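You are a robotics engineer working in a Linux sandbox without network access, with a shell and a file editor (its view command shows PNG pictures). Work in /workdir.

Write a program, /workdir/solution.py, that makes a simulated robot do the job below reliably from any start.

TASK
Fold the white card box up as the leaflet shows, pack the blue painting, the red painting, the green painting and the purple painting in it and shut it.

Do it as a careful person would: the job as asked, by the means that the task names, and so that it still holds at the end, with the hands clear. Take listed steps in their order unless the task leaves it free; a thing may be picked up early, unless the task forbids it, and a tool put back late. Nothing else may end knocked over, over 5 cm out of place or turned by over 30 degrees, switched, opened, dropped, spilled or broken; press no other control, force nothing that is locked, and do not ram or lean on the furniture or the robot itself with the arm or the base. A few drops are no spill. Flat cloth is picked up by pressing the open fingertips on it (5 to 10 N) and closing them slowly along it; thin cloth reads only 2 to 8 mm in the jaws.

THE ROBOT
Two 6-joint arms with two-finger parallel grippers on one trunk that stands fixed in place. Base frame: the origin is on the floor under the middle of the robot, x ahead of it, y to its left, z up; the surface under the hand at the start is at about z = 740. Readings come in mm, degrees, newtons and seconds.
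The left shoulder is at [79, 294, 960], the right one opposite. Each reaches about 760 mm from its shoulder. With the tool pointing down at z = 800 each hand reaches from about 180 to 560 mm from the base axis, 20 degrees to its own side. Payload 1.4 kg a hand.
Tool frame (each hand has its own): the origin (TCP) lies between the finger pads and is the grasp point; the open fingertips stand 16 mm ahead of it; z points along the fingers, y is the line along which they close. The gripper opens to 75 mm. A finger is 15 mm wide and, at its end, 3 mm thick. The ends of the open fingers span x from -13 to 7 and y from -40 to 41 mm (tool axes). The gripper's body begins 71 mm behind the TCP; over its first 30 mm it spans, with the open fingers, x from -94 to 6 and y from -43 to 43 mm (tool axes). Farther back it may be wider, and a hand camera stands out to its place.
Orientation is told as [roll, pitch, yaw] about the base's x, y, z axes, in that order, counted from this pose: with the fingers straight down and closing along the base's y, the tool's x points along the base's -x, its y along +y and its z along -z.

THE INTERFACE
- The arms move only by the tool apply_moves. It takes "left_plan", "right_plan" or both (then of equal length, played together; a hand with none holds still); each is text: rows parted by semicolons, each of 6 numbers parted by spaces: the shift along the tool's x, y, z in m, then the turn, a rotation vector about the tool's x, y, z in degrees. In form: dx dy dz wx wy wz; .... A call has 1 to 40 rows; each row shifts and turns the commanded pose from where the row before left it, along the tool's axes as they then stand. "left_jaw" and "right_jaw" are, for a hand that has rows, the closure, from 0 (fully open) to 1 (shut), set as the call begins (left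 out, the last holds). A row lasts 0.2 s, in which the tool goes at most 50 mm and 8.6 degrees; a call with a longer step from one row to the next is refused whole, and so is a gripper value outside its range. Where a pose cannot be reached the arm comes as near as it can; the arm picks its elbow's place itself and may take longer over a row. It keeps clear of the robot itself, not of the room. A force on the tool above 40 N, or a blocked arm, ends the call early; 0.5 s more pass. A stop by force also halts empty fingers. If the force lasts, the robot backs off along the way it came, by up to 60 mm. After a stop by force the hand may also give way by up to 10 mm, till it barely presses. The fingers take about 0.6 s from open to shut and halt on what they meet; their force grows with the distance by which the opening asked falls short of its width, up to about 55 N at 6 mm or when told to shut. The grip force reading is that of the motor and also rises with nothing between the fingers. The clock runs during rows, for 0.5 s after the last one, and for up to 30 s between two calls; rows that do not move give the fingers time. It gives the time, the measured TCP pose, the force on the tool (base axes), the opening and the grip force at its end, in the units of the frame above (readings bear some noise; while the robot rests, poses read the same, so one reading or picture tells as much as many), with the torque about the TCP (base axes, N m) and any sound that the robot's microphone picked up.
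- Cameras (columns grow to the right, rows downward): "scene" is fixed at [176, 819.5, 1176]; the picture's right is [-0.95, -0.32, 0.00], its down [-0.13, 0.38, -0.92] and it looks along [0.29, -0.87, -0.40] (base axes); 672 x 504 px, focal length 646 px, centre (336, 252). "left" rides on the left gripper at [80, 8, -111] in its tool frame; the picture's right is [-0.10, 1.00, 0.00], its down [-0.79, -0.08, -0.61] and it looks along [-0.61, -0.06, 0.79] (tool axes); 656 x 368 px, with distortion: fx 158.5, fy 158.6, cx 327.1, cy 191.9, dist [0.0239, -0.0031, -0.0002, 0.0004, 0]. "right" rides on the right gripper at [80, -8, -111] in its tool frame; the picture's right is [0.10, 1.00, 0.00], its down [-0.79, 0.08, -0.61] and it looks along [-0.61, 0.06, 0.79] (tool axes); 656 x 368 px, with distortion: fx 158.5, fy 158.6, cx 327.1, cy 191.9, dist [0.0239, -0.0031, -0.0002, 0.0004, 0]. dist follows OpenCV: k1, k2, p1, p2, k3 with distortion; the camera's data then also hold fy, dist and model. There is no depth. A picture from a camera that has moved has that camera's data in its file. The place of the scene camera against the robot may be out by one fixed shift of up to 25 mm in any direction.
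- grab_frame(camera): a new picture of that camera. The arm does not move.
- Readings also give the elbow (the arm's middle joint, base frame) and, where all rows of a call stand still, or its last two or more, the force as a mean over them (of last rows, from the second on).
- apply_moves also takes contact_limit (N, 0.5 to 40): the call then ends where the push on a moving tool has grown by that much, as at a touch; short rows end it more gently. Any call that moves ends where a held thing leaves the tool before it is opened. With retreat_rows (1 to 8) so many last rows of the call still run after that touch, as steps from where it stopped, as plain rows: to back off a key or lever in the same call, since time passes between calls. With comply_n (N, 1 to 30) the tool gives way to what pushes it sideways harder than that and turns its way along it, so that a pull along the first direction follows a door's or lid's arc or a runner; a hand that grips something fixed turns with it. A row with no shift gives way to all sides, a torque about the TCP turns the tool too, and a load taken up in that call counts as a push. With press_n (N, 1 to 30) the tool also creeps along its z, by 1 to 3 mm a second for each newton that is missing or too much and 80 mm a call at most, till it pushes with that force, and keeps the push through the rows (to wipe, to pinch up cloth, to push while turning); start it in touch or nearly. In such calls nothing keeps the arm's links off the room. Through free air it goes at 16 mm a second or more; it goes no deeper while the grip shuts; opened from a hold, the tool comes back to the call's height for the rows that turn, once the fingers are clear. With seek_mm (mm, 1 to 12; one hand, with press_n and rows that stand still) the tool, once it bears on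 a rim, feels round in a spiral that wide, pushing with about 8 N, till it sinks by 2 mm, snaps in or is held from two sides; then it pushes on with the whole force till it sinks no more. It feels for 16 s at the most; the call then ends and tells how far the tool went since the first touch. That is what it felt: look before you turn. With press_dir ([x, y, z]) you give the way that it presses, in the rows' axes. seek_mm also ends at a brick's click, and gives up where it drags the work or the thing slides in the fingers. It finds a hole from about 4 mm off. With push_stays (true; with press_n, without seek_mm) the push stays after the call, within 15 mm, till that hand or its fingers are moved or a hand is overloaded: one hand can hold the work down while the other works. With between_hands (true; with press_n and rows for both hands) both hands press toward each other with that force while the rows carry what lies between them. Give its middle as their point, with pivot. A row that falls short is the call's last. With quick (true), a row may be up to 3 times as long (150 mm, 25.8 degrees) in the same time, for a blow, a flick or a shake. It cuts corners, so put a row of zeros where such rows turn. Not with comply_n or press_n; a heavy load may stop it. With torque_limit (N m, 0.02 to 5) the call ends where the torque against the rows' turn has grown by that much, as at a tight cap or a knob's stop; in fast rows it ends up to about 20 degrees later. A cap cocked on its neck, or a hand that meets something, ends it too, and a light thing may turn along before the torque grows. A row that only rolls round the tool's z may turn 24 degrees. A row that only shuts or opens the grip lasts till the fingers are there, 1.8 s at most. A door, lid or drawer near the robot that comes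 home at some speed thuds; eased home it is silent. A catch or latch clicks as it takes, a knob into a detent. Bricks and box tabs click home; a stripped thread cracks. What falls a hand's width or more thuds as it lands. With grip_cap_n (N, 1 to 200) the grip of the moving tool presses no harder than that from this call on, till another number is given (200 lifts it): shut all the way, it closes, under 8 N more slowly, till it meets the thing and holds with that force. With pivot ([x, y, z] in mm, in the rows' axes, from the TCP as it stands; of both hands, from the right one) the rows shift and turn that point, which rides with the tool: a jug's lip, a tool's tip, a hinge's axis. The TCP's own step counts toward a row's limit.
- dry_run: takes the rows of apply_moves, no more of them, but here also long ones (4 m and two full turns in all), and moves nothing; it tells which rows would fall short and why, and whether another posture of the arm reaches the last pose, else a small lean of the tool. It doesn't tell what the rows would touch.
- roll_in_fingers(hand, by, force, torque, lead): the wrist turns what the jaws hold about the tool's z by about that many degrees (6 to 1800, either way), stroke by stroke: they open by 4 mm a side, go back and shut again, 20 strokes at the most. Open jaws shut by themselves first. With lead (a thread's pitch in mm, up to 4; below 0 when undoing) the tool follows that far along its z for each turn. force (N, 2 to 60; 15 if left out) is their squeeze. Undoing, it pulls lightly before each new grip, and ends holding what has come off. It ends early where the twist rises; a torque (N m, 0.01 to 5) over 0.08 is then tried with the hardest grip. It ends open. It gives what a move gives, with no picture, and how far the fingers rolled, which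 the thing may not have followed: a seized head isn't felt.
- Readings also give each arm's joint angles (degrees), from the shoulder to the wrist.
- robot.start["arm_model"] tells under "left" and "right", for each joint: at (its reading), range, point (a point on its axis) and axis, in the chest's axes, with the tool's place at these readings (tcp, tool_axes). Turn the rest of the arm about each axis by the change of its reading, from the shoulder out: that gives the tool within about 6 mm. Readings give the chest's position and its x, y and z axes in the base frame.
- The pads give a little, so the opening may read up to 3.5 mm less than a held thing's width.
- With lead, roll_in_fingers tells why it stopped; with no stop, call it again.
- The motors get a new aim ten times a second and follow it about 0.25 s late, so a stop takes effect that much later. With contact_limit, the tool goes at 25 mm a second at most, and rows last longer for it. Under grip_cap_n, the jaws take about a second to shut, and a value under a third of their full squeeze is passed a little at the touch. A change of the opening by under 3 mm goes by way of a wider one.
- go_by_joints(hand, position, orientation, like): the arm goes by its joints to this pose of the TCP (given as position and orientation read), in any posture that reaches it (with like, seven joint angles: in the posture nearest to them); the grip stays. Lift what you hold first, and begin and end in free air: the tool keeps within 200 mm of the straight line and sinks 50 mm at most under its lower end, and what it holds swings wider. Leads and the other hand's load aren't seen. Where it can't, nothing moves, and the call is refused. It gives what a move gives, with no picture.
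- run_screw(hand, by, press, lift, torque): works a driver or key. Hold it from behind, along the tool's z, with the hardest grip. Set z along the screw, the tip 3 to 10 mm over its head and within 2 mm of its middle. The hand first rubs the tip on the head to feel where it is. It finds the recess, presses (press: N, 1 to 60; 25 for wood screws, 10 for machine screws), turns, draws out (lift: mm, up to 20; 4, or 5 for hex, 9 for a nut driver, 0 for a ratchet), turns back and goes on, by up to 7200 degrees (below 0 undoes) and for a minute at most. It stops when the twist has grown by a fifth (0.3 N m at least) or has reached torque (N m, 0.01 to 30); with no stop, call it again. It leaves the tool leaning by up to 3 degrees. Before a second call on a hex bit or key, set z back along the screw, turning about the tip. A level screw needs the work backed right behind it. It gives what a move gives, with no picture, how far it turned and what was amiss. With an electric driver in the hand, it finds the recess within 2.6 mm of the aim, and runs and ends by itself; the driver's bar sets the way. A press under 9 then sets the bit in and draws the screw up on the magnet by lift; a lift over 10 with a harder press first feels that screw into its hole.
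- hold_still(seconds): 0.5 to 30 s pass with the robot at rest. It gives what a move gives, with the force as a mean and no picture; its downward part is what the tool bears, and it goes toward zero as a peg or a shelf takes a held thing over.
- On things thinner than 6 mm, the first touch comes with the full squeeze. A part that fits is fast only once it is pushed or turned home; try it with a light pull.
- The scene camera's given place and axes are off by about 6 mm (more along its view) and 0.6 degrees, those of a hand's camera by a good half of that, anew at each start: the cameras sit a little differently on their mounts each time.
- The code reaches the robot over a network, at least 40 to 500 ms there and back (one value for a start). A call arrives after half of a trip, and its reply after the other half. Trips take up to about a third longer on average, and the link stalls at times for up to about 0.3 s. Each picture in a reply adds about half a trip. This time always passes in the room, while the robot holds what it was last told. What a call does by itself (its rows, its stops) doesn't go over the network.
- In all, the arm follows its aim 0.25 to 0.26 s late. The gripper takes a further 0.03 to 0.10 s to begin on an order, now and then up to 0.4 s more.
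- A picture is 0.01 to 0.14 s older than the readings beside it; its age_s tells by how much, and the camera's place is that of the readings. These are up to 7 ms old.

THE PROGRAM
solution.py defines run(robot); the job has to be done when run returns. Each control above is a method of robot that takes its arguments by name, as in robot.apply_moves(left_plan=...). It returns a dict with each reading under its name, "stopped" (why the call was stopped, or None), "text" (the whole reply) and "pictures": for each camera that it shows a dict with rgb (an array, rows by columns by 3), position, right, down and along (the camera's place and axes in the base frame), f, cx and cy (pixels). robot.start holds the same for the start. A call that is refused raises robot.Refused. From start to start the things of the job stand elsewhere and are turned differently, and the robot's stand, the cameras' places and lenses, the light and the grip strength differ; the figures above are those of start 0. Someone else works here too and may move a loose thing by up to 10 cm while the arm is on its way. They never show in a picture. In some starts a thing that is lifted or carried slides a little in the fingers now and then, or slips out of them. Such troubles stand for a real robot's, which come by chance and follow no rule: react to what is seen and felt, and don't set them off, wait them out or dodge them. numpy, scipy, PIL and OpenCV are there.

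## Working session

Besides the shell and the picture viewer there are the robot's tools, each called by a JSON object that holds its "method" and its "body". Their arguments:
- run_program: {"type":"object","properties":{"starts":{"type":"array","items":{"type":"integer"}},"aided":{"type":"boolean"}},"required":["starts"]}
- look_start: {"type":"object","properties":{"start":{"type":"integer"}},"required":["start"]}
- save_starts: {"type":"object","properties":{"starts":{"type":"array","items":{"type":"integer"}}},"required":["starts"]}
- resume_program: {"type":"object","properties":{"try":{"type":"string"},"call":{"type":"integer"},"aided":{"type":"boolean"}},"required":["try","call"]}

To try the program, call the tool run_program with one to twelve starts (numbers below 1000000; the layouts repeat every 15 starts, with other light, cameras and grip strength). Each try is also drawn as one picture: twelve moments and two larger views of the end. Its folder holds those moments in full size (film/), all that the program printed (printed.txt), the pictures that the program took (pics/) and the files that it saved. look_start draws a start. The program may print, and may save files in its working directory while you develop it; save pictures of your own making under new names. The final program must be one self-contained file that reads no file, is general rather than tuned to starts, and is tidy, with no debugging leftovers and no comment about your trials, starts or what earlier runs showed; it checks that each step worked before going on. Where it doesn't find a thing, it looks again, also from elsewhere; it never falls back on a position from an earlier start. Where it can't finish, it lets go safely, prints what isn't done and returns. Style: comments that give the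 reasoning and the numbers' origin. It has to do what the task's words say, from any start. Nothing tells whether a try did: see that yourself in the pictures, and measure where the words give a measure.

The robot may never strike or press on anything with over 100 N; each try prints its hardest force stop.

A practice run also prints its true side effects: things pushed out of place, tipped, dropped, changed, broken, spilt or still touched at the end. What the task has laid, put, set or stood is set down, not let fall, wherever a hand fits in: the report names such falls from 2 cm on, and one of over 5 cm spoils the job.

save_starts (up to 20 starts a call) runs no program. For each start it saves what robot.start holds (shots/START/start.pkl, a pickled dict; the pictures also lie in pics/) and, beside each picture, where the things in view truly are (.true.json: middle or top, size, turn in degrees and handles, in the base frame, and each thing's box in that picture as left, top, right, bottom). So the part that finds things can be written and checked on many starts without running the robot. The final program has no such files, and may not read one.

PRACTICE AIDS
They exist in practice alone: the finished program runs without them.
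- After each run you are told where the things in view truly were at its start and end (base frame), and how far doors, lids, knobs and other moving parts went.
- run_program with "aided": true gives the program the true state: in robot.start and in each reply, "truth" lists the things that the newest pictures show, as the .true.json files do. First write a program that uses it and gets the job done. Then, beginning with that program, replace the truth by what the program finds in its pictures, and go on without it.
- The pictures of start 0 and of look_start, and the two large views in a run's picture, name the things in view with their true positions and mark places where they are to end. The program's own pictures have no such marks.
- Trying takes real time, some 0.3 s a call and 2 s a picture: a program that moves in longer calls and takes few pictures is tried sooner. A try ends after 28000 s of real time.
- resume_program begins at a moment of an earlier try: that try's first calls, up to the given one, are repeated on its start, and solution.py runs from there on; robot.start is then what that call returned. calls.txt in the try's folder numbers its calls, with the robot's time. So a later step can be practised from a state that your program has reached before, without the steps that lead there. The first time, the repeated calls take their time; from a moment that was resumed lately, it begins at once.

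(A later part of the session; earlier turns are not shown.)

```bash
cd /workdir; ls; ls dev runs; wc -l p_*.py e*.py
```

```text
__pycache__
dev
pics
runs
shots
solution.py
start0
dev:
e1.py
e2.py
e3.py
e4.py
fit_outline.py
kin.py
lib.py
mk.sh
ortho.py
p_arm.py
p_cal.py
p_core.py
p_dev.py
p_devmove.py
p_see.py
sheet.py

runs:
002_start5
003_start0
004_start0
005_start0
006_start13
006_start14
007_start13
0 totalwc: 'p_*.py': No such file or directory
wc: 'e*.py': No such file or directory
```

```bash
cd /workdir; cat p_core.py p_arm.py
```

```text
cat: p_core.py: No such file or directory
cat: p_arm.py: No such file or directory
```

```bash
cd /workdir; cat p_see.py p_cal.py
```

```text
cat: p_see.py: No such file or directory
cat: p_cal.py: No such file or directory
```

```bash
cd /workdir; cat p_dev.py e4.py; cat dev/lib.py dev/sheet.py dev/mk.sh; cat runs/007_start13/log.txt | tail -40
```

```text
import sys,pickle,glob,json; sys.path.insert(0,'/workdir/dev')
for _p in ['p_core.py','p_see.py','p_arm.py','p_cal.py']: exec(open('/workdir/dev/'+_p).read())
np.set_printoptions(precision=2,suppress=True,linewidth=200)
def overlay(view,C,angles,sc=2):
    im=cv2.resize(view.rgb,None,fx=sc,fy=sc,interpolation=cv2.INTER_CUBIC)
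    uv,n,_=visible_edges(view,C,angles)
    for u in uv: cv2.circle(im,(int((u[0]+.5)*sc),int((u[1]+.5)*sc)),1,(255,0,0),-1)
    return im[...,::-1].copy()
import sys,glob,cv2,numpy as np
# sheet.py run cols scale file-patterns...
run=glob.glob('/workdir/runs/%03d_*'%int(sys.argv[1]))[0]; cols=int(sys.argv[2]); sc=float(sys.argv[3])
fs=[]
for p in sys.argv[4:]: fs+=sorted(glob.glob(run+'/pics/'+p+'.png'))
ims=[]
for f in fs:
    im=cv2.imread(f); im=cv2.resize(im,None,fx=sc,fy=sc,interpolation=cv2.INTER_CUBIC if sc>1 else cv2.INTER_AREA); cv2.putText(im,f.split('/')[-1][:-4],(5,18),0,0.6,(0,255,255),2); ims.append(im)
H=max(i.shape[0] for i in ims);W=max(i.shape[1] for i in ims)
S=np.zeros((H*((len(ims)+cols-1)//cols),W*cols,3),np.uint8)
for k,im in enumerate(ims): S[k//cols*H:k//cols*H+im.shape[0],k%cols*W:k%cols*W+im.shape[1]]=im
cv2.imwrite('/tmp/a.png',S); print(len(fs),S.shape)
#!/bin/bash
cd /workdir/dev; cat p_core.py p_see.py p_arm.py p_cal.py p_dev.py "$@" > ../solution.py; python3 -m py_compile ../solution.py
cal right [ 0.6 -0.8 -0.1 -1.8  1.1  1.3 -0.2 -0.3  0.1 -5.5  0.9 -0.1] [  81.7   -7.8 -131.2] [1.3 2.1 0.8 0.5 0.7 1.2 1.5 0.7 0.8 0.4 1.2 0.5 1.1 0.4] [403.9  -8.6 740. ] -104.39 [0.2 0.7 0.4 0.3 0.4 0.3] [ 0.  -0.  -0.3  0.1  0.   0.1]
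#31  l[-303.3 -185.8  160.6] e[-0.9 -0.8  0.5] F[0 2 0] w75 r[339.7 -21.2 162. ] e[ 2.7 -0.7  2. ] F[1 1 0] w75  box(405 -11 741 y-105 t0)
== STATE cal after call 31
#32 hold l[-40.2  -1.7  24.7] e[ 1.3 -2.2 -0.7] F[ 0 -2  1] w40 r[137.6   2.   30.8] e[0.2 1.  0.5] F[0 0 1] w30  box(405 -11 741 y-105 t0)
#33 hold l[-41.   -1.1  25. ] e[-1.2 -0.9 -0.2] F[0 0 0] w40 r[137.9  -0.5  28.6] e[ 0.6 -1.5 -1.7] F[0 0 0] w30  box(405 -11 741 y-105 t0)
#34 hold l[-41.2  -1.5  23.5] e[-1.4 -1.3 -1.7] F[ 0 -1  0] w40 r[137.5  -0.6  29.4] e[ 0.2 -1.3 -0.5] F[ 0  0 -1] w30  box(405 -11 741 y-105 t0)
#35 hold l[-40.5  -0.1  24.4] e[-0.7  0.2 -0.9] F[-1 -2  1] w40 r[134.8   4.3  32. ] e[-1.7  4.8  2.1] F[-1  0  0] w30  box(405 -11 741 y-105 t0)
#36 hold l[-39.7   1.3  28.1] e[0.1 1.7 3.3] F[-1 -1  0] w40 r[135.5   2.   30.4] e[-1.9  1.2  0.4] F[-1  1 -1] w30  box(405 -11 741 y-105 t0)
#37 hold l[-40.8  -0.9   8.5] e[-0.9 -1.  -2. ] F[-1 -2  1] w40  box(405 -11 741 y-105 t0)
#38 hold l[-41.3  -2.9   4.1] e[-1.1 -2.8  1.1] F[ 0 -1 12] w40  box(405 -11 741 y-105 t0)
#39 look left  box(405 -11 741 y-105 t0)
#40 down r[127.5  -0.7  12.7] e[-1.4 -0.6 -0.7] F[ 1 -1  1] w30  box(405 -11 741 y-105 t0)
#41 down r[127.1   2.3  12.5] e[-0.5  3.5 -0.7] F[-2  3 -3] w30  box(405 -11 741 y-105 t0)
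#42 down r[128.2   0.9  12.8] e[ 0.7  2.  -0.4] F[ 0 -1  1] w30  box(405 -11 741 y-105 t0)
#43 down r[127.8  -0.2  12.8] e[-0.8 -0.2 -0.4] F[-1  1  0] w30  box(405 -11 741 y-105 t0)
#44 down r[128.    0.3   7.3] e[-1.   0.4  1.9] F[ 0 -1  5] w30  box(405 -11 741 y-105 t0)
#45 look right  box(405 -11 741 y-105 t0)
#46 look left  box(405 -11 741 y-105 t0)
#47 in r[119.7   0.7   7.5] e[-1.   0.9  2.5] F[ 1 -1  3] w30  box(405 -11 741 y-105 t0)
#48 in r[119.4   0.7   7.6] e[-1.1  0.7  2.5] F[ 3 -1  2] w30  box(405 -11 741 y-105 t0)
#49 lift r[118.1   1.4  10.3] e[-2.2  1.6  1.8] F[1 0 0] w30  box(405 -11 741 y-105 t0)
#50 lift r[110.7   5.2  18.2] e[-9.1  5.3  5.7] F[-1  0 -1] w30  box(405 -11 741 y-105 t0)
#51 lift r[105.7   6.3  25.7] e[-12.1   6.4   5.9] F[-1  1 -1] w30  box(405 -11 741 y-105 t0)
#52 lift r[102.5   6.7  31.8] e[-12.2   6.8   5.2] F[-1 -1 -1] w30  box(405 -11 741 y-105 t0)
#53 lift r[98.2  6.8 38.9] e[-12.2   6.9   6.1] F[ 0 -1 -1] w30  box(405 -11 741 y-105 t0)
#54 look scene  box(406 -11 741 y-105 t0)
#55 look left  box(406 -11 741 y-105 t0)
#56 lift r[97.1  4.7 33.5] e[-3.9  4.9  4.1] F[ 1 -1  1] w30  box(406 -11 741 y-105 t0)
#57 lift r[88.6  1.3 31.6] e[-2.3  1.2  2.5] F[ 1 -1  0] w30  box(406 -11 741 y-105 t0)
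#58 lift r[77.9  1.8 31.8] e[-3.   1.9  2.7] F[ 1 -1 -1] w30  box(406 -11 741 y-105 t0)
#59 lift r[68.8  2.  31. ] e[-2.1  2.1  1.9] F[ 1 -1  0] w30  box(406 -11 741 y-105 t0)
#60 lift r[59.1  1.  31.3] e[-1.9  1.1  2.2] F[ 1 -1  1] w30  box(406 -11 741 y-105 t0)
#61 look scene  box(406 -11 741 y-105 t0)
#62 look left  box(406 -11 741 y-105 t0)
#63 back r[67.4 -0.  29.9] e[-2.6  1.4  1.2] F[-2  0 -1] w30  box(406 -11 741 y-105 t0)
#64 back r[79.4  0.5 28.9] e[-1.6  0.6 -0.2] F[-1  1 -1] w30  box(406 -11 741 y-105 t0)
#65 back r[95.   0.5 29.4] e[-1.   0.6  0.3] F[-1  1 -1] w30  box(406 -11 741 y-105 t0)
#66 back r[93.7  2.4 76.5] e[-2.3  2.5  1.5] F[ 0 -1 -1] w30  box(406 -11 741 y-105 t0)
#68 look left  box(406 -11 741 y-105 t0)
#69 look scene  box(406 -11 741 y-105 t0)cat: p_dev.py: No such file or directory
cat: e4.py: No such file or directory
```

```bash
cd /workdir/dev; cat p_core.py p_arm.py
```

```text
import numpy as np
import cv2
from scipy.optimize import least_squares
from scipy.spatial.transform import Rotation as Ro

HANDS = ('left', 'right')
TABLE = 740.0
X, Y, Z = np.eye(3)


def rot(axis, deg):
    axis = np.asarray(axis, float)
    return cv2.Rodrigues(axis / np.linalg.norm(axis) * np.radians(deg))[0]


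def rotvec(R):
    return np.degrees(Ro.from_matrix(R).as_rotvec())


def tf(R=None, p=None):
    T = np.eye(4)
    if R is not None:
        T[:3, :3] = R
    if p is not None:
        T[:3, 3] = p
    return T


def inv(T):
    return tf(T[:3, :3].T, -T[:3, :3].T @ T[:3, 3])


def ap(T, P):
    return np.asarray(P, float) @ T[:3, :3].T + T[:3, 3]


def about(axis, deg, point):
    R = rot(axis, deg)
    point = np.asarray(point, float)
    return tf(R, point - R @ point)


def shifted(T, d):
    return tf(T[:3, :3], T[:3, 3] + np.asarray(d, float))


def blend(A, B, t):
    w = Ro.from_matrix(A[:3, :3].T @ B[:3, :3]).as_rotvec()
    return tf(A[:3, :3] @ cv2.Rodrigues(w * t)[0], A[:3, 3] * (1 - t) + B[:3, 3] * t)


def wrap(a):
    return (a + 180.0) % 360.0 - 180.0


DOWN = np.diag([-1.0, 1.0, -1.0])
SIGN = {'left': -1.0, 'right': 1.0}
HOME = np.array([[0.0, 0, 1], [0, 1, 0], [-1, 0, 0]])
LIMITS = np.array([[-148, 173], [-88, 118], [2, 175], [-88, 88], [2, 178], [-118, 118.0]])
UPPER, FORE, WRIST = 264.0, np.array([245.0, 60.0]), 74.0
TIP = 15.5
WRIST_TO_TIP = np.array([44.0, 0.0, 166.3 + TIP])


def arm_base(hand):
    return np.array([60.0, -300.0 * SIGN[hand], 960.0])


def forward(hand, q):
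    """Tool pose, and each joint's point and axis, for six joint angles."""
    s = SIGN[hand]
    R1 = rot(Z, s * q[0])
    R2 = R1 @ rot(Y, q[1])
    R3 = R2 @ rot(Y, q[2] - 90)
    R4 = R3 @ rot(Y, q[3])
    R5 = R4 @ rot(Z, -s * (q[4] - 90))
    R = R5 @ rot(X, s * q[5]) @ HOME
    base = arm_base(hand)
    shoulder = base + R1 @ [20, 0, 0]
    elbow = shoulder + R2 @ [0, 0, UPPER]
    fourth = elbow + R3 @ [FORE[0], 0, FORE[1]]
    wrist = fourth + R4 @ [WRIST, 0, 0]
    points = np.array([base, shoulder, elbow, fourth, wrist, wrist])
    axes = np.array([s * Z, R1[:, 1], R1[:, 1], R1[:, 1], -s * R4[:, 2], s * R5[:, 0]])
    return tf(R, wrist + R @ WRIST_TO_TIP), points, axes


def inverse(hand, T):
    """Joint angles (elbow up) for a tool pose, and the least room (degrees) left to a joint's end."""
    s = SIGN[hand]
    w = T[:3, 3] - T[:3, :3] @ WRIST_TO_TIP - arm_base(hand)
    yaw = np.degrees(np.arctan2(w[1], w[0]))
    M = rot(Z, -yaw) @ T[:3, :3] @ HOME.T
    side = np.degrees(np.arcsin(np.clip(M[1, 0], -1, 1)))
    pitch = np.degrees(np.arctan2(-M[2, 0], M[0, 0]))
    if pitch < -90:
        pitch += 360
    roll = np.degrees(np.arctan2(-M[1, 2], M[1, 1]))
    r = np.hypot(w[0], w[1]) - 20 - WRIST * np.cos(np.radians(pitch))
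    h = w[2] + WRIST * np.sin(np.radians(pitch))
    d, fore = np.hypot(r, h), np.hypot(*FORE)
    bend = np.degrees(np.arccos(np.clip((d * d - UPPER ** 2 - fore ** 2) / (2 * UPPER * fore), -1, 1)))
    lean = np.degrees(np.arctan2(r, h) - np.arctan2(fore * np.sin(np.radians(bend)), UPPER + fore * np.cos(np.radians(bend))))
    elbow = bend + np.degrees(np.arctan2(FORE[1], FORE[0]))
    q = np.array([s * yaw, lean, elbow, pitch - lean - elbow + 90, 90 - s * side, s * roll])
    room = min((q - LIMITS[:, 0]).min(), (LIMITS[:, 1] - q).min(), bend - 15 - max(0, d - UPPER - fore))
    return q, room


def read_pose(reply, hand):
    R = Ro.from_euler('xyz', reply[hand + '_orientation'], degrees=True).as_matrix() @ DOWN
    return tf(R, reply[hand + '_position'] + TIP * R[:, 2])


def tool(p, yaw=0.0, pitch=0.0, roll=0.0):
    """pitch > 0: fingers point forward (away from the camera's side); roll > 0: fingers point to the left."""
    return tf(rot(Z, yaw) @ rot(Y, -pitch) @ rot(X, roll) @ DOWN, p)


# ---------------------------------------------------------------- the arms

STIFFNESS = np.array([80, 80, 80, 10, 10, 10]) * np.pi / 180
DEAD_BAND = np.array([0.28, 0.68, 0.55, 0.38, 0.4, 0.38])
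BACKLASH = np.array([0.125, 0.03, 0.02, 0.03, 0.04, 0.03])
SAG = np.array([0, 0.04, 0.1, 0.4, 0.5, 0.5])
PLAY = np.array([0, 0, 0, 0.06, 0.06, 0.06])


class Trouble(Exception):
    """A step of the job did not work."""


def jacobian(hand, q):
    T, points, axes = forward(hand, q)
    return np.vstack([np.cross(axes, T[:3, 3] - points).T * np.pi / 180, axes.T])


def weight_torque(hand, q):
    T, P, A = forward(hand, q)
    masses = np.array([0, 1.5, 1.0, 0.45, 0.4, 0.8])
    centres = np.array([P[0], (P[1] + P[2]) / 2, (P[2] + P[3]) / 2, (P[3] + P[4]) / 2, P[4], ap(T, [-35, 0, -105])])
    lever = np.cumsum((masses[:, None] * centres)[::-1], 0)[::-1] - np.cumsum(masses[::-1])[::-1, None] * P
    return -9.81e-3 * (A[:, 0] * lever[:, 1] - A[:, 1] * lever[:, 0])


class Arm:
    """What is known of one arm: its calibration, what it was told and where it has got to."""

    def __init__(self, hand, start):
        self.hand = hand
        self.errors = np.zeros(12)
        self.local = np.eye(4)
        self.told = read_pose(start, hand)
        self.mount = inv(self.told) @ View(start['pictures'][hand]).given
        self.band, self.bias, self.trim = DEAD_BAND.copy(), np.zeros(6), np.zeros(6)
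        self.way, self.slack, self.push = np.zeros(6), np.zeros(6), np.zeros(3)
        self.q = inverse(hand, self.told)[0]
        self.read(start)
        self.aim = self.q.copy()

    def read(self, reply):
        q = inverse(self.hand, read_pose(reply, self.hand))[0]
        self.slack = np.clip(self.slack + (q - self.q) / 0.25, -1, 1)
        self.q = q
        self.force = np.array(reply[self.hand + '_wrist_force'], float)
        self.width = reply[self.hand + '_gripper_width']

    def give(self, q, slack):
        torque = weight_torque(self.hand, q)
        return SAG * torque + PLAY * np.tanh(torque / 0.1) - BACKLASH * slack

    def stand(self, errors):
        base = tf(None, arm_base(self.hand))
        return nudge(base, errors[6:]) @ inv(base)

    def model(self, links, errors):
        return self.stand(errors) @ forward(self.hand, links + errors[:6])[0]

    @property
    def links(self):
        return self.q + self.give(self.q, self.slack)

    @property
    def pose(self):
        return self.local @ self.model(self.links, self.errors)

    @property
    def goal(self):
        return self.pose_at(self.aim)

    def pose_at(self, q):
        return self.local @ self.model(q + self.give(q, self.way), self.errors)

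    def joints(self, G):
        """The joint readings at which the fingertips truly are at G, and the room left to the joints' ends."""
        q, room = inverse(self.hand, inv(self.local @ self.stand(self.errors)) @ G)
        q = q - self.errors[:6]
        q = q - self.give(q, self.way)
        return q, min(room, (q - LIMITS[:, 0]).min(), (LIMITS[:, 1] - q).min())

    def order(self, q, push):
        """The pose to command so that the joints come to rest at q while the fingertips exert `push`."""
        self.way = np.clip(self.way + (q - self.aim) / 0.12, -1, 1)
        self.aim, self.push = q, push
        lean = jacobian(self.hand, q)[:3].T @ push * (0.18 / np.pi) / STIFFNESS
        q = np.clip(q + self.band * self.way + self.bias + self.trim + lean, LIMITS[:, 0] + 1.5, LIMITS[:, 1] - 1.5)
        q[2] = max(q[2], 24.0)
        return forward(self.hand, q)[0]

    def learn(self):
        """After a long free move, what is left of the error tunes the friction and weight terms."""
        error = np.clip(self.aim - self.q + self.trim, -0.6, 0.6)
        self.band = np.clip(self.band + 0.12 * error * self.way, 0.6 * DEAD_BAND, 1.6 * DEAD_BAND)
        self.bias = np.clip(self.bias + 0.2 * error, -0.8, 0.8)


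def row(A, B):
    D = inv(A @ tf(None, -TIP * Z)) @ B @ tf(None, -TIP * Z)
    return D[:3, 3], rotvec(D[:3, :3])


class Rig:
    """Both arms, moved in true poses of the point between their fingertips."""

    def __init__(self, robot):
        self.robot = robot
        self.arms = {hand: Arm(hand, robot.start) for hand in HANDS}
        self.heard = ''

    def __getitem__(self, hand):
        return self.arms[hand]

    def play(self, plans, jaws=None, **options):
        """Runs lists of (joint angles, push), one for each row; True if nothing stopped them."""
        count = max(len(plan) for plan in plans.values())
        orders = {h: [self[h].told] + [self[h].order(*plan[min(i, len(plan) - 1)]) for i in range(count)] for h, plan in plans.items()}
        steps = []
        for i in range(count):
            n = int(np.ceil(max(max(np.linalg.norm(d) / 48, np.linalg.norm(w) / 8.3, 1e-6) for d, w in (row(*o[i:i + 2]) for o in orders.values()))))
            steps += [{h: blend(o[i], o[i + 1], (k + 1) / n) for h, o in orders.items()} for k in range(n)]
        for first in range(0, len(steps), 40):
            call = dict(options)
            for hand in plans:
                poses = [self[hand].told] + [step[hand] for step in steps[first:first + 40]]
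                call[hand + '_plan'] = ';'.join('%.6f %.6f %.6f %.4f %.4f %.4f' % (*d / 1000, *w) for d, w in map(row, poses, poses[1:]))
                self[hand].told = poses[-1]
                if jaws and hand in jaws:
                    call[hand + '_jaw'] = float(np.clip(1 - jaws[hand] / 75.0, 0, 1))
            reply = self.robot.apply_moves(**call)
            self.heard += reply['text']
            for arm in self.arms.values():
                arm.read(reply)
            note(self, plans, reply)
            if reply['stopped'] or 'out of reach' in reply['text']:
                for hand in plans:
                    arm = self[hand]
                    arm.told, arm.aim, arm.push, arm.way = read_pose(reply, hand), arm.q.copy(), np.zeros(3), np.zeros(6)
                return False
        return True

    def move(self, paths, jaws=None, mm=10.0, deg=5.0, rest=0, **options):
        """Straight lines through each hand's waypoints: poses, or pairs of a pose and the push there."""
        paths = {h: [w if isinstance(w, tuple) else (w, np.zeros(3)) for w in (p if isinstance(p, list) else [p])] for h, p in paths.items()}
        plans = {h: [] for h in paths}
        here = {h: (self[h].goal, self[h].push) for h in paths}
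        for i in range(max(len(p) for p in paths.values())):
            there = {h: p[min(i, len(p) - 1)] for h, p in paths.items()}
            n = int(np.ceil(max(max(np.linalg.norm(there[h][0][:3, 3] - here[h][0][:3, 3]) / mm, 1e-6,
                                    np.linalg.norm(rotvec(here[h][0][:3, :3].T @ there[h][0][:3, :3])) / deg,
                                    np.linalg.norm(there[h][1] - here[h][1]) / 2.5) for h in paths)))
            for h in paths:
                for t in np.arange(1, n + 1) / n:
                    q, room = self[h].joints(blend(here[h][0], there[h][0], t))
                    check(h, q, room)
                    plans[h].append((q, here[h][1] * (1 - t) + np.asarray(there[h][1]) * t))
            here = there
        return self.play({h: plan + plan[-1:] * rest for h, plan in plans.items()}, jaws, **options)

    def fly(self, goals, jaws=None, over=None):
        """Through free air by the joints; with `over`, by way of that height above both ends."""
        legs = {}
        for hand, G in goals.items():
            arm = self[hand]
            arm.trim = np.zeros(6)
            ends = [arm.goal, G]
            if over:
                ends[1:1] = [shifted(T, Z * max(0.0, over - T[2, 3])) for T in ends]
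            legs[hand] = [arm.aim] + [arm.joints(T)[0] for T in ends[1:]]
            check(hand, *arm.joints(G))
        plans = {hand: [] for hand in goals}
        for i in range(3 if over else 1):
            n = int(np.ceil(max(np.max(np.abs(leg[i + 1] - leg[i]) / [4, 4, 5, 7, 7, 8]) for leg in legs.values()))) + 1
            for hand, leg in legs.items():
                ease = [1 - (1 - t) ** 1.4 if i == (2 if over else 0) else t for t in np.arange(1, n + 1) / n]
                plans[hand] += [(leg[i] + (leg[i + 1] - leg[i]) * t, np.zeros(3)) for t in ease]
        done = self.play(plans, jaws)
        if done:
            for hand in goals:
                self[hand].learn()
        return done

    def settle(self, *hands, within=1.0, tries=4):
        """Works off the error that friction has left, in free air."""
        for _ in range(tries):
            off = [h for h in hands if np.linalg.norm(self[h].pose[:3, 3] - self[h].goal[:3, 3]) > within]
            if not off:
                break
            for hand in off:
                arm = self[hand]
                error = arm.aim - arm.q
                wrong = np.abs(error) * np.linalg.norm(jacobian(hand, arm.q)[:3], axis=0) > 0.45 * within
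                turned = wrong & (error * arm.way < 0)
                arm.trim = np.clip(arm.trim + np.where(turned, -0.25 * arm.band * np.sign(error), 0.8 * error * wrong), -1.5, 1.5)
                arm.way = np.where(wrong, np.sign(error), arm.way)
            self.play({h: [(self[h].aim, self[h].push)] for h in off})

    def look(self, camera):
        view = View(self.robot.grab_frame(camera=camera)['pictures'][camera])
        if camera in HANDS:
            view.pose = self[camera].pose @ self[camera].mount
        shot(self, camera, view)
        return view
```

```bash
cd /workdir/dev; cat p_see.py p_cal.py
```

```text
# ---------------------------------------------------------------- the box

CARD = 3.0


def _panels():
    """name: (parent, point on the crease, axis that folds it up, outline, which outline edges are cut)."""
    def both(half, cuts):
        return half + [(-x, y) for x, y in half[::-1]], cuts
    table = {
        'floor': (None, None, None, *both([(91.5, -69), (91.5, 69)], '0000')),
        'front': ('floor', (0, -69), -X, *both([(93.2, -112.2), (93.2, -75), (91.5, -69)], '100010')),
        'top': ('front', (0, -112.2), -X, *both([(89, -118.7), (89, -112.2)], '0000')),
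        'inner': ('top', (0, -118.7), -X, *both([(32, -160.3), (35, -163.2), (66.5, -163.2), (69, -160.3), (86, -160.3), (89, -118.7)], '010110110101')),
        'back': ('floor', (0, 69), X, *both([(91.5, 69), (91.5, 112.3)], '1010')),
        'lid': ('back', (0, 112.3), X, *both([(87, 112.3), (87, 240)], '0000')),
        'flap': ('lid', (0, 240), X, *both([(82.5, 240), (70.6, 275.7)], '1110')),
    }
    right = {
        'side': ('floor', (91.5, 0), -Y, [(91.5, -65.7), (134.6, -65.7), (134.6, 65.7), (91.5, 65.7)], '0100'),
        'ear': ('side', (0, -65.7), -X, [(94.8, -122), (122.7, -122), (132.7, -101.7), (132.7, -65.7), (94.8, -65.7)], '11101'),
        'heel': ('side', (0, 65.7), X, [(94.8, 65.7), (132.7, 65.7), (132.7, 96.4), (122.7, 116.6), (94.8, 116.6)], '01111'),
        'wing': ('lid', (87, 0), -Y, [(87, 118.5), (94, 119.5), (98.5, 122.2), (110.4, 135.2), (122.2, 157), (122.2, 220.6), (87, 234.4)], '0011110'),
    }
    for name, (parent, point, axis, outline, cuts) in right.items():
        table[name + 'R'] = (parent + 'R' * (parent == 'side'), point, axis, outline, cuts)
        table[name + 'L'] = (parent + 'L' * (parent == 'side'), (-point[0], point[1]), axis * [1, -1, 1],
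                             [(-x, y) for x, y in outline[::-1]], cuts[-2::-1] + cuts[-1])
    return table


PANELS = _panels()
NAMES = list(PANELS)
CREASES = NAMES[1:]
SLOTS = [[(s * 50.3 - 18.3, -64.9), (s * 50.3 - 18.3, -60.3), (s * 50.3 + 18.3, -60.3), (s * 50.3 + 18.3, -64.9)] for s in (1, -1)]


def _edge_samples(step=5.0):
    rows = []
    loops = [(k, PANELS[n][3], PANELS[n][4]) for k, n in enumerate(NAMES)] + [(0, slot, '1111') for slot in SLOTS]
    for k, outline, cuts in loops:
        for a, b, cut in zip(np.array(outline, float), np.roll(outline, -1, 0), cuts):
            length = np.linalg.norm(b - a)
            if cut == '1':
                n = max(1, int((length - 4) / step))
                d = (b - a) / length
                rows += [(k, *(a + b) / 2 + d * step * (i - (n - 1) / 2), *d) for i in range(n)]
    rows = np.array(rows)
    return rows[:, 0].astype(int), rows[:, 1:3], rows[:, 3:5]


EDGE_PANEL, EDGE_POINT, EDGE_ALONG = _edge_samples()


def frames(angles):
    """For each panel the move that takes its flat coordinates to its folded place in the floor's frame."""
    out = {'floor': np.eye(4)}
    for name in CREASES:
        parent, point, axis = PANELS[name][:3]
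        out[name] = out[parent] @ about(axis, angles.get(name, 0.0), [*point, CARD / 2])
    return out


def inside(outline, P):
    """Which of the points P (n x 2) lie in the polygon."""
    a = np.array(outline, float)[:, None]
    b = np.roll(a, -1, 0)
    crosses = (a[..., 1] > P[:, 1]) != (b[..., 1] > P[:, 1])
    x = a[..., 0] + (P[:, 1] - a[..., 1]) * (b[..., 0] - a[..., 0]) / (b[..., 1] - a[..., 1] + 1e-9)
    return (crosses & (P[:, 0] < x)).sum(0) % 2 == 1


# ---------------------------------------------------------------- pictures

class View:
    """One picture with its lens and the best known pose of its camera."""

    def __init__(self, picture):
        self.rgb = np.asarray(picture['rgb'])
        axes = np.array([picture['right'], picture['down'], picture['along']], float).T
        self.given = tf(Ro.from_matrix(axes).as_matrix(), picture['position'])
        self.pose = self.given
        self.f = np.array([picture['f'], picture.get('fy', picture['f'])], float)
        self.centre = np.array([picture['cx'], picture['cy']], float)
        self.dist = np.array(picture.get('dist', np.zeros(5)), float)
        self.blue = cv2.GaussianBlur(self.rgb[..., 2].astype(np.float32), (0, 0), 0.6)
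        self.level = float(np.percentile(self.blue, 97))
        black = (self.rgb.max(2) < max(45, 0.3 * self.level)).astype(np.uint8)
        self.black = cv2.dilate(cv2.morphologyEx(black, cv2.MORPH_OPEN, np.ones((9, 9), np.uint8)), np.ones((5, 5), np.uint8))

    def pixels(self, Pc):
        z = np.maximum(Pc[..., 2], 1e-3)
        x, y = np.clip(Pc[..., 0] / z, -4, 4), np.clip(Pc[..., 1] / z, -4, 4)
        k1, k2, p1, p2, k3 = self.dist
        r = np.minimum(x * x + y * y, 7.0)
        g = 1 + r * (k1 + r * (k2 + r * k3))
        return np.stack([x * g + 2 * p1 * x * y + p2 * (r + 2 * x * x), y * g + p1 * (r + 2 * y * y) + 2 * p2 * x * y], -1) * self.f + self.centre

    def project(self, P):
        return self.pixels(ap(inv(self.pose), P))

    def rays(self, uv):
        K = np.array([[self.f[0], 0, self.centre[0]], [0, self.f[1], self.centre[1]], [0, 0, 1]])
        xy = cv2.undistortPoints(np.asarray(uv, float).reshape(-1, 1, 2), K, self.dist).reshape(-1, 2)
        return np.c_[xy, np.ones(len(xy))]

    def sample(self, image, uv, outside=np.nan):
        uv = uv.astype(np.float32)
        return cv2.remap(image, uv[..., 0], uv[..., 1], cv2.INTER_LINEAR, borderMode=cv2.BORDER_CONSTANT, borderValue=(outside,) * 3)


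def edge_points(C, angles, which=None):
    """Samples on the cut edges, each on the face that looks at the camera C (in the floor's frame)."""
    F = np.array(list(frames(angles).values()))
    if which is None:
        eye = np.einsum('kji,kj->ki', F[:, :3, :3], C[:3, 3] - F[:, :3, 3])
        which = (np.arange(len(EDGE_PANEL)), np.where(eye[EDGE_PANEL, 2] > CARD / 2, CARD, 0.0))
    index, face = which
    G = F[EDGE_PANEL[index]]
    return np.einsum('kij,kj->ki', G[:, :3, :3], np.c_[EDGE_POINT[index], face]) + G[:, :3, 3], G, which


def visible_edges(view, C, angles, only=None):
    """Pixel, outward normal in the picture and identity of every edge sample that no other panel hides."""
    P, G, (index, face) = edge_points(C, angles)
    eye, to_camera = C[:3, 3], inv(C)
    Pc = ap(to_camera, P)
    sight = (eye - P) / np.linalg.norm(eye - P, axis=1)[:, None]
    ok = (Pc[:, 2] > 20) & (np.hypot(Pc[:, 0], Pc[:, 1]) < 2.5 * Pc[:, 2]) & (np.abs((sight * G[:, :3, 2]).sum(1)) > 0.1)
    if only is not None:
        ok &= np.isin(EDGE_PANEL, [NAMES.index(n) for n in only])
    for k, (name, F) in enumerate(frames(angles).items()):
        e, Q = ap(inv(F), eye), ap(inv(F), P)
        for level in (0.0, CARD):
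            t = (level - Q[:, 2]) / (e[2] - Q[:, 2] + 1e-9)
            test = np.flatnonzero(ok & (t > 1e-3) & (t < 1) & (EDGE_PANEL != k))
            if len(test):
                ok[test] &= ~inside(PANELS[name][3], (Q[test] + t[test, None] * (e - Q[test]))[:, :2])
    P, G, index, face = P[ok], G[ok], index[ok], face[ok]
    along = np.einsum('kij,kj->ki', G[:, :3, :2], EDGE_ALONG[index])
    out = np.einsum('kij,kj->ki', G[:, :3, :2], EDGE_ALONG[index][:, ::-1] * [1, -1])
    uv = view.pixels(ap(to_camera, P))
    tangent = view.pixels(ap(to_camera, P + 0.1 * along)) - uv
    normal = tangent[:, ::-1] * [1, -1] / (np.linalg.norm(tangent, axis=1)[:, None] + 1e-12)
    normal *= np.sign(((view.pixels(ap(to_camera, P + 0.1 * out)) - uv) * normal).sum(1))[:, None]
    free = view.sample(view.black, uv[None], 1)[0] == 0 if len(uv) else np.zeros(0, bool)
    return uv[free], normal[free], (index[free], face[free])


def edge_steps(view, uv, normal, reach):
    """The fall in brightness across each sample, at half-pixel offsets out to `reach`."""
    s = np.arange(-reach - 1, reach + 1.01, 0.5)
    points = uv[:, None] + s[None, :, None] * normal[:, None]
    v = view.sample(view.blue, points)
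    v[view.sample(view.black, points, 1) > 0] = np.nan
    return s[2:-2], np.nan_to_num((v[:, :-4] - v[:, 4:]) / (v[:, :-4] + 0.25 * view.level))


def nudge(C, x):
    """The pose turned about its own origin by x[:3] degrees and shifted by x[3:6] mm."""
    return tf(cv2.Rodrigues(np.radians(x[:3]))[0] @ C[:3, :3], C[:3, 3] + x[3:6])


def fit_edges(view, C, angles, spread, loose=None, reaches=(8, 5, 3, 2, 2)):
    """Refines the camera's pose C in the floor's frame, and the creases named in `loose`.

    `spread` is the 6 x 6 covariance of C's error; `loose` gives each free crease's spread in degrees.
    Returns pose, angles, the share of samples that found their edge, and the covariance of all.
    """
    loose = loose or {}
    x = np.zeros(6 + len(loose))
    prior = np.diag(np.r_[np.zeros(6), [1 / s ** 2 for s in loose.values()]])
    prior[:6, :6] = np.linalg.inv(spread)

    def state(x):
        return nudge(C, x), {**angles, **{n: angles.get(n, 0.0) + d for n, d in zip(loose, x[6:])}}
    H, hits = prior, np.zeros(0, bool)
    index = np.zeros(0, int)
    for reach in reaches:
        uv, normal, (index, face) = visible_edges(view, *state(x))
        hits = np.zeros(len(index), bool)
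        if len(uv) < 8:
            break
        s, step = edge_steps(view, uv, normal, reach)
        k = np.clip((np.minimum(step, 0.35) * (1 - 0.5 * (s / reach) ** 2) + 0.2 * step).argmax(1), 1, len(s) - 2)
        i = np.arange(len(k))
        k = np.clip(k + np.sign(step[i, k + 1] - step[i, k - 1]).astype(int) * (np.maximum(step[i, k + 1], step[i, k - 1]) > step[i, k]), 1, len(s) - 2)
        a, b, c = step[i, k - 1], step[i, k], step[i, k + 1]
        found = uv + (s[k] + 0.25 * np.clip((a - c) / (a - 2 * b + c - 1e-9), -2, 2))[:, None] * normal
        ok = b > 0.08
        if ok.sum() < 8:
            break
        which = (index[ok], face[ok])

        def miss(x):
            pose, now = state(x)
            return ((view.pixels(ap(inv(pose), edge_points(pose, now, which)[0])) - found[ok]) * normal[ok]).sum(1)
        r = miss(x)
        J = np.array([(miss(x + 0.01 * e) - r) / 0.01 for e in np.eye(len(x))]).T
        dx = np.zeros(len(x))
        for _ in range(6):
            w = 1 / (1 + ((r + J @ dx) / (reach / 4)) ** 2) ** 2 / 0.6 ** 2
            H = J.T @ (J * w[:, None]) + prior
            dx = -np.linalg.solve(H, J.T @ (w * r) + prior @ x)
        x = x + dx
        hits[ok] = np.abs(r + J @ dx) < 1.0
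    support = {n: (int(hits[EDGE_PANEL[index] == k].sum()), int((EDGE_PANEL[index] == k).sum())) for k, n in enumerate(NAMES)}
    return (*state(x), support, np.linalg.inv(H))


def fingertips(view, mount):
    """The pixel of each open finger's point, found as the apex of its dark outline against the card."""
    tips = []
    for guess in view.pixels(ap(inv(mount), TIP_MARKS)):
        u, v = np.meshgrid(np.arange(-13, 13, 0.125), np.arange(-13, 16, 0.125))
        patch = view.sample(view.blue, np.stack([u, v], -1) + guess)
        dark, light = np.percentile(patch, [4, 70])
        if light - dark < 0.3 * view.level:
            return None
        count, labels, stats, _ = cv2.connectedComponentsWithStats((patch < dark + 0.45 * (light - dark)).astype(np.uint8))
        rows, cols = np.nonzero(labels == 1 + stats[1:, cv2.CC_STAT_AREA].argmax())
        top = rows < rows.min() + 12
        if rows.min() == 0 or np.ptp(cols[top]) > 48:
            return None
        tips.append(guess + [u[0, 0] + cols[top].mean() / 8, v[0, 0] + rows.min() / 8])
    return np.array(tips)


TIP_MARKS = np.array([[6.0, -39.2, -0.3], [6.0, 39.2, -0.3]])


def from_above(view, middle, half, scale, height):
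    """The picture laid on a level plane: rows run along the base's x, columns along its y."""
    t = np.arange(-half, half + 1e-6, scale)
    P = np.stack(np.broadcast_arrays(middle[0] + t[:, None], middle[1] + t[None], height), -1)
    Pc = ap(inv(view.pose), P)
    uv = view.pixels(Pc)
    seen = (Pc[..., 2] > 0.37 * np.hypot(Pc[..., 0], Pc[..., 1])) & (view.sample(view.black, uv, 1) == 0)
    return view.sample(view.rgb, uv, 0).astype(np.float32), seen, P


def match_blank(view, middle, span, yaws, scale=4.0):
    """The flat blank's best place near `middle`, by its white against the bench, and a score up to 1."""
    reach = 320
    rgb, seen, _ = from_above(view, middle, span + reach, scale, TABLE + CARD)
    white = np.clip((rgb[..., 2] / (rgb[..., 0] + 1) - 0.74) / 0.08, -1, 1)
    white[(rgb.min(2) < 0.7 * rgb.max(2)) | (rgb[..., 2] < 0.4 * view.level)] = -1
    white = (white * seen).astype(np.float32)
    best = (-1.0, None)
    for yaw in yaws:
        R = rot(Z, yaw)[:2, :2]
        shape = np.zeros((int(2 * reach / scale) + 1,) * 2, np.uint8)
        for panel in PANELS.values():
            cv2.fillPoly(shape, [np.round((np.array(panel[3]) @ R.T + reach)[:, ::-1] / scale * 16).astype(np.int32)], 1, shift=4)
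        band = np.ones((int(48 / scale) + 1,) * 2, np.uint8)
        template = 2.0 * shape - cv2.dilate(shape, band) - 0.6 * cv2.erode(shape, band)
        scores = cv2.matchTemplate(white, template.astype(np.float32), cv2.TM_CCORR) / np.abs(template).sum()
        _, score, _, (col, row) = cv2.minMaxLoc(scores)
        if score > best[0]:
            best = (score, tf(rot(Z, yaw), [middle[0] - span + row * scale, middle[1] - span + col * scale, TABLE]))
    return best


def share(support, names=None):
    hit, count = np.sum([support[n] for n in names or support], 0)
    return hit / (count + 1e-9), hit


def yaw_of(B):
    return np.degrees(np.arctan2(B[1, 0], B[0, 0]))


# ---------------------------------------------------------------- calibration

def find_blank(views):
    """The flat blank's rough place from whichever of these pictures shows it best."""
    best = (0.0, None)
    for view in views:
        score, B = match_blank(view, (450, 0), 260, np.arange(0, 360, 6), scale=8.0)
        score, B = match_blank(view, B[:2, 3], 16, yaw_of(B) + np.arange(-6, 6.1, 1.5))
        C, _, support, _ = fit_edges(view, inv(B) @ view.pose, {}, np.diag([2, 2, 2, 12, 12, 12.0]) ** 2, reaches=(10, 7, 4, 2))
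        fraction, hits = share(support)
        if fraction > 0.6 and hits * fraction > best[0]:
            best = (hits * fraction, level_pose(view.pose, C))
    return best[1]


def level_pose(camera, C):
    """The pose on the bench of a frame in which the camera stands at C."""
    R = rot(Z, yaw_of(camera @ inv(C)))
    return tf(R, [*(camera[:3, 3] - R @ C[:3, 3])[:2], TABLE])


def solve_arms(rig, B, sightings):
    """Both arms' errors and the blank's place, from each hand's poses as seen against the blank."""
    spread = np.tile([1.0, 1.0, 1.0, 3, 3, 3, 0.4, 0.4, 0.4, 8, 8, 4], 2)

    def place(x):
        return nudge(B, np.array([0, 0, x[24], x[25], x[26], 0]))

    def misses(x):
        out = [x[:24] / spread, x[24:] / 100]
        for hand, links, seen in sightings:
            k = 12 * HANDS.index(hand)
            T, S = rig[hand].model(links, x[k:k + 12]), place(x) @ seen
            out += [(T[:3, 3] - S[:3, 3]) / 0.6, rotvec(T[:3, :3] @ S[:3, :3].T) / 0.15]
        return np.concatenate(out)
    start = np.r_[rig['left'].errors, rig['right'].errors, 0, 0, 0]
    x = least_squares(misses, start, max_nfev=6).x
    fit = least_squares(misses, x, loss='soft_l1', f_scale=2.0, max_nfev=6)
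    rig['left'].errors, rig['right'].errors = fit.x[:12], fit.x[12:24]
    return place(fit.x), np.abs(fit.fun[27:]).reshape(-1, 6).max(1)


def calibrate(rig, B):
    """Each hand looks at the flat blank from several postures; returns the blank's place."""
    sightings = []
    for hand in HANDS:
        arm, s = rig[hand], SIGN[hand]
        rig.fly({h: PARK[h] for h in HANDS if h != hand}, {h: 75 for h in HANDS})
        middle = ap(B, [0, 10, 0])
        heading = np.degrees(np.arctan2(*(middle - arm_base(hand))[1::-1]))
        marks, seen = [], []
        for k, (ahead, aside, height, turn, pitch, roll) in enumerate(SURVEY):
            R = rot(Z, heading)
            G = nearest_reachable(arm, tf(R @ tool([0, 0, 0], s * turn, pitch, s * roll)[:3, :3], middle + R @ [ahead, s * aside, height]))
            rig.fly({hand: G})
            view = rig.look(hand)
            marks.append(fingertips(view, arm.mount))
            guess = B
            if k == 0:
                guess = match_blank(view, B[:2, 3], 60, yaw_of(B) + np.arange(-12, 12.1, 2))[1]
            C, _, support, _ = fit_edges(view, inv(guess) @ view.pose, {}, np.diag([3, 3, 3, 10, 10, 10.0]) ** 2, reaches=(16, 12, 8, 5, 3, 2, 2))
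            say('survey', hand, k, share(support), marks[-1] is not None)
            if share(support)[0] > 0.7 and share(support)[1] > 50:
                seen.append((arm.links, C))
                B = solve_arms(rig, B, sightings + [(hand, links, C @ inv(arm.mount)) for links, C in seen])[0]
        marks = [m for m in marks if m is not None]
        if len(marks) < 2 or len(seen) < 4:
            raise Trouble('the blank was not seen well enough')
        rays = view.rays(np.median(marks, 0)) @ arm.mount[:3, :3].T
        across = [np.eye(3) - np.outer(r, r) / (r @ r) for r in rays]
        arm.mount[:3, 3] = np.linalg.solve(sum(across), sum(A @ mark for A, mark in zip(across, TIP_MARKS)))
        sightings += [(hand, links, C @ inv(arm.mount)) for links, C in seen]
        B, misses = solve_arms(rig, B, sightings)
        say('cal', hand, arm.errors, arm.mount[:3, 3], misses, B[:3, 3], yaw_of(B), arm.band, arm.bias)
    return B


def nearest_reachable(arm, G, room=5.0):
    """G, drawn toward the arm and leant outward until the joints have room."""
    out = (G[:3, 3] - arm_base(arm.hand)) * [1, 1, 0]
    out /= np.linalg.norm(out)
    for k in range(25):
        T = shifted(about(np.cross(out, Z), 2.0 * k, G[:3, 3]) @ G, -2.0 * k * out)
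        if arm.joints(T)[1] >= room:
            break
    return T


PARK = {hand: tool([300, -330 * SIGN[hand], 900], 20 * SIGN[hand]) for hand in HANDS}
SURVEY = [(-20, 0, 140, 0, 0, 0), (10, -70, 70, -70, 0, 0), (-40, -90, 60, -20, -5, 25), (-50, 0, 60, 0, -15, 0),
          (-10, 90, 60, 30, 0, -25), (10, 40, 70, 75, 5, 0), (50, 0, 80, 0, 22, 0)]
```

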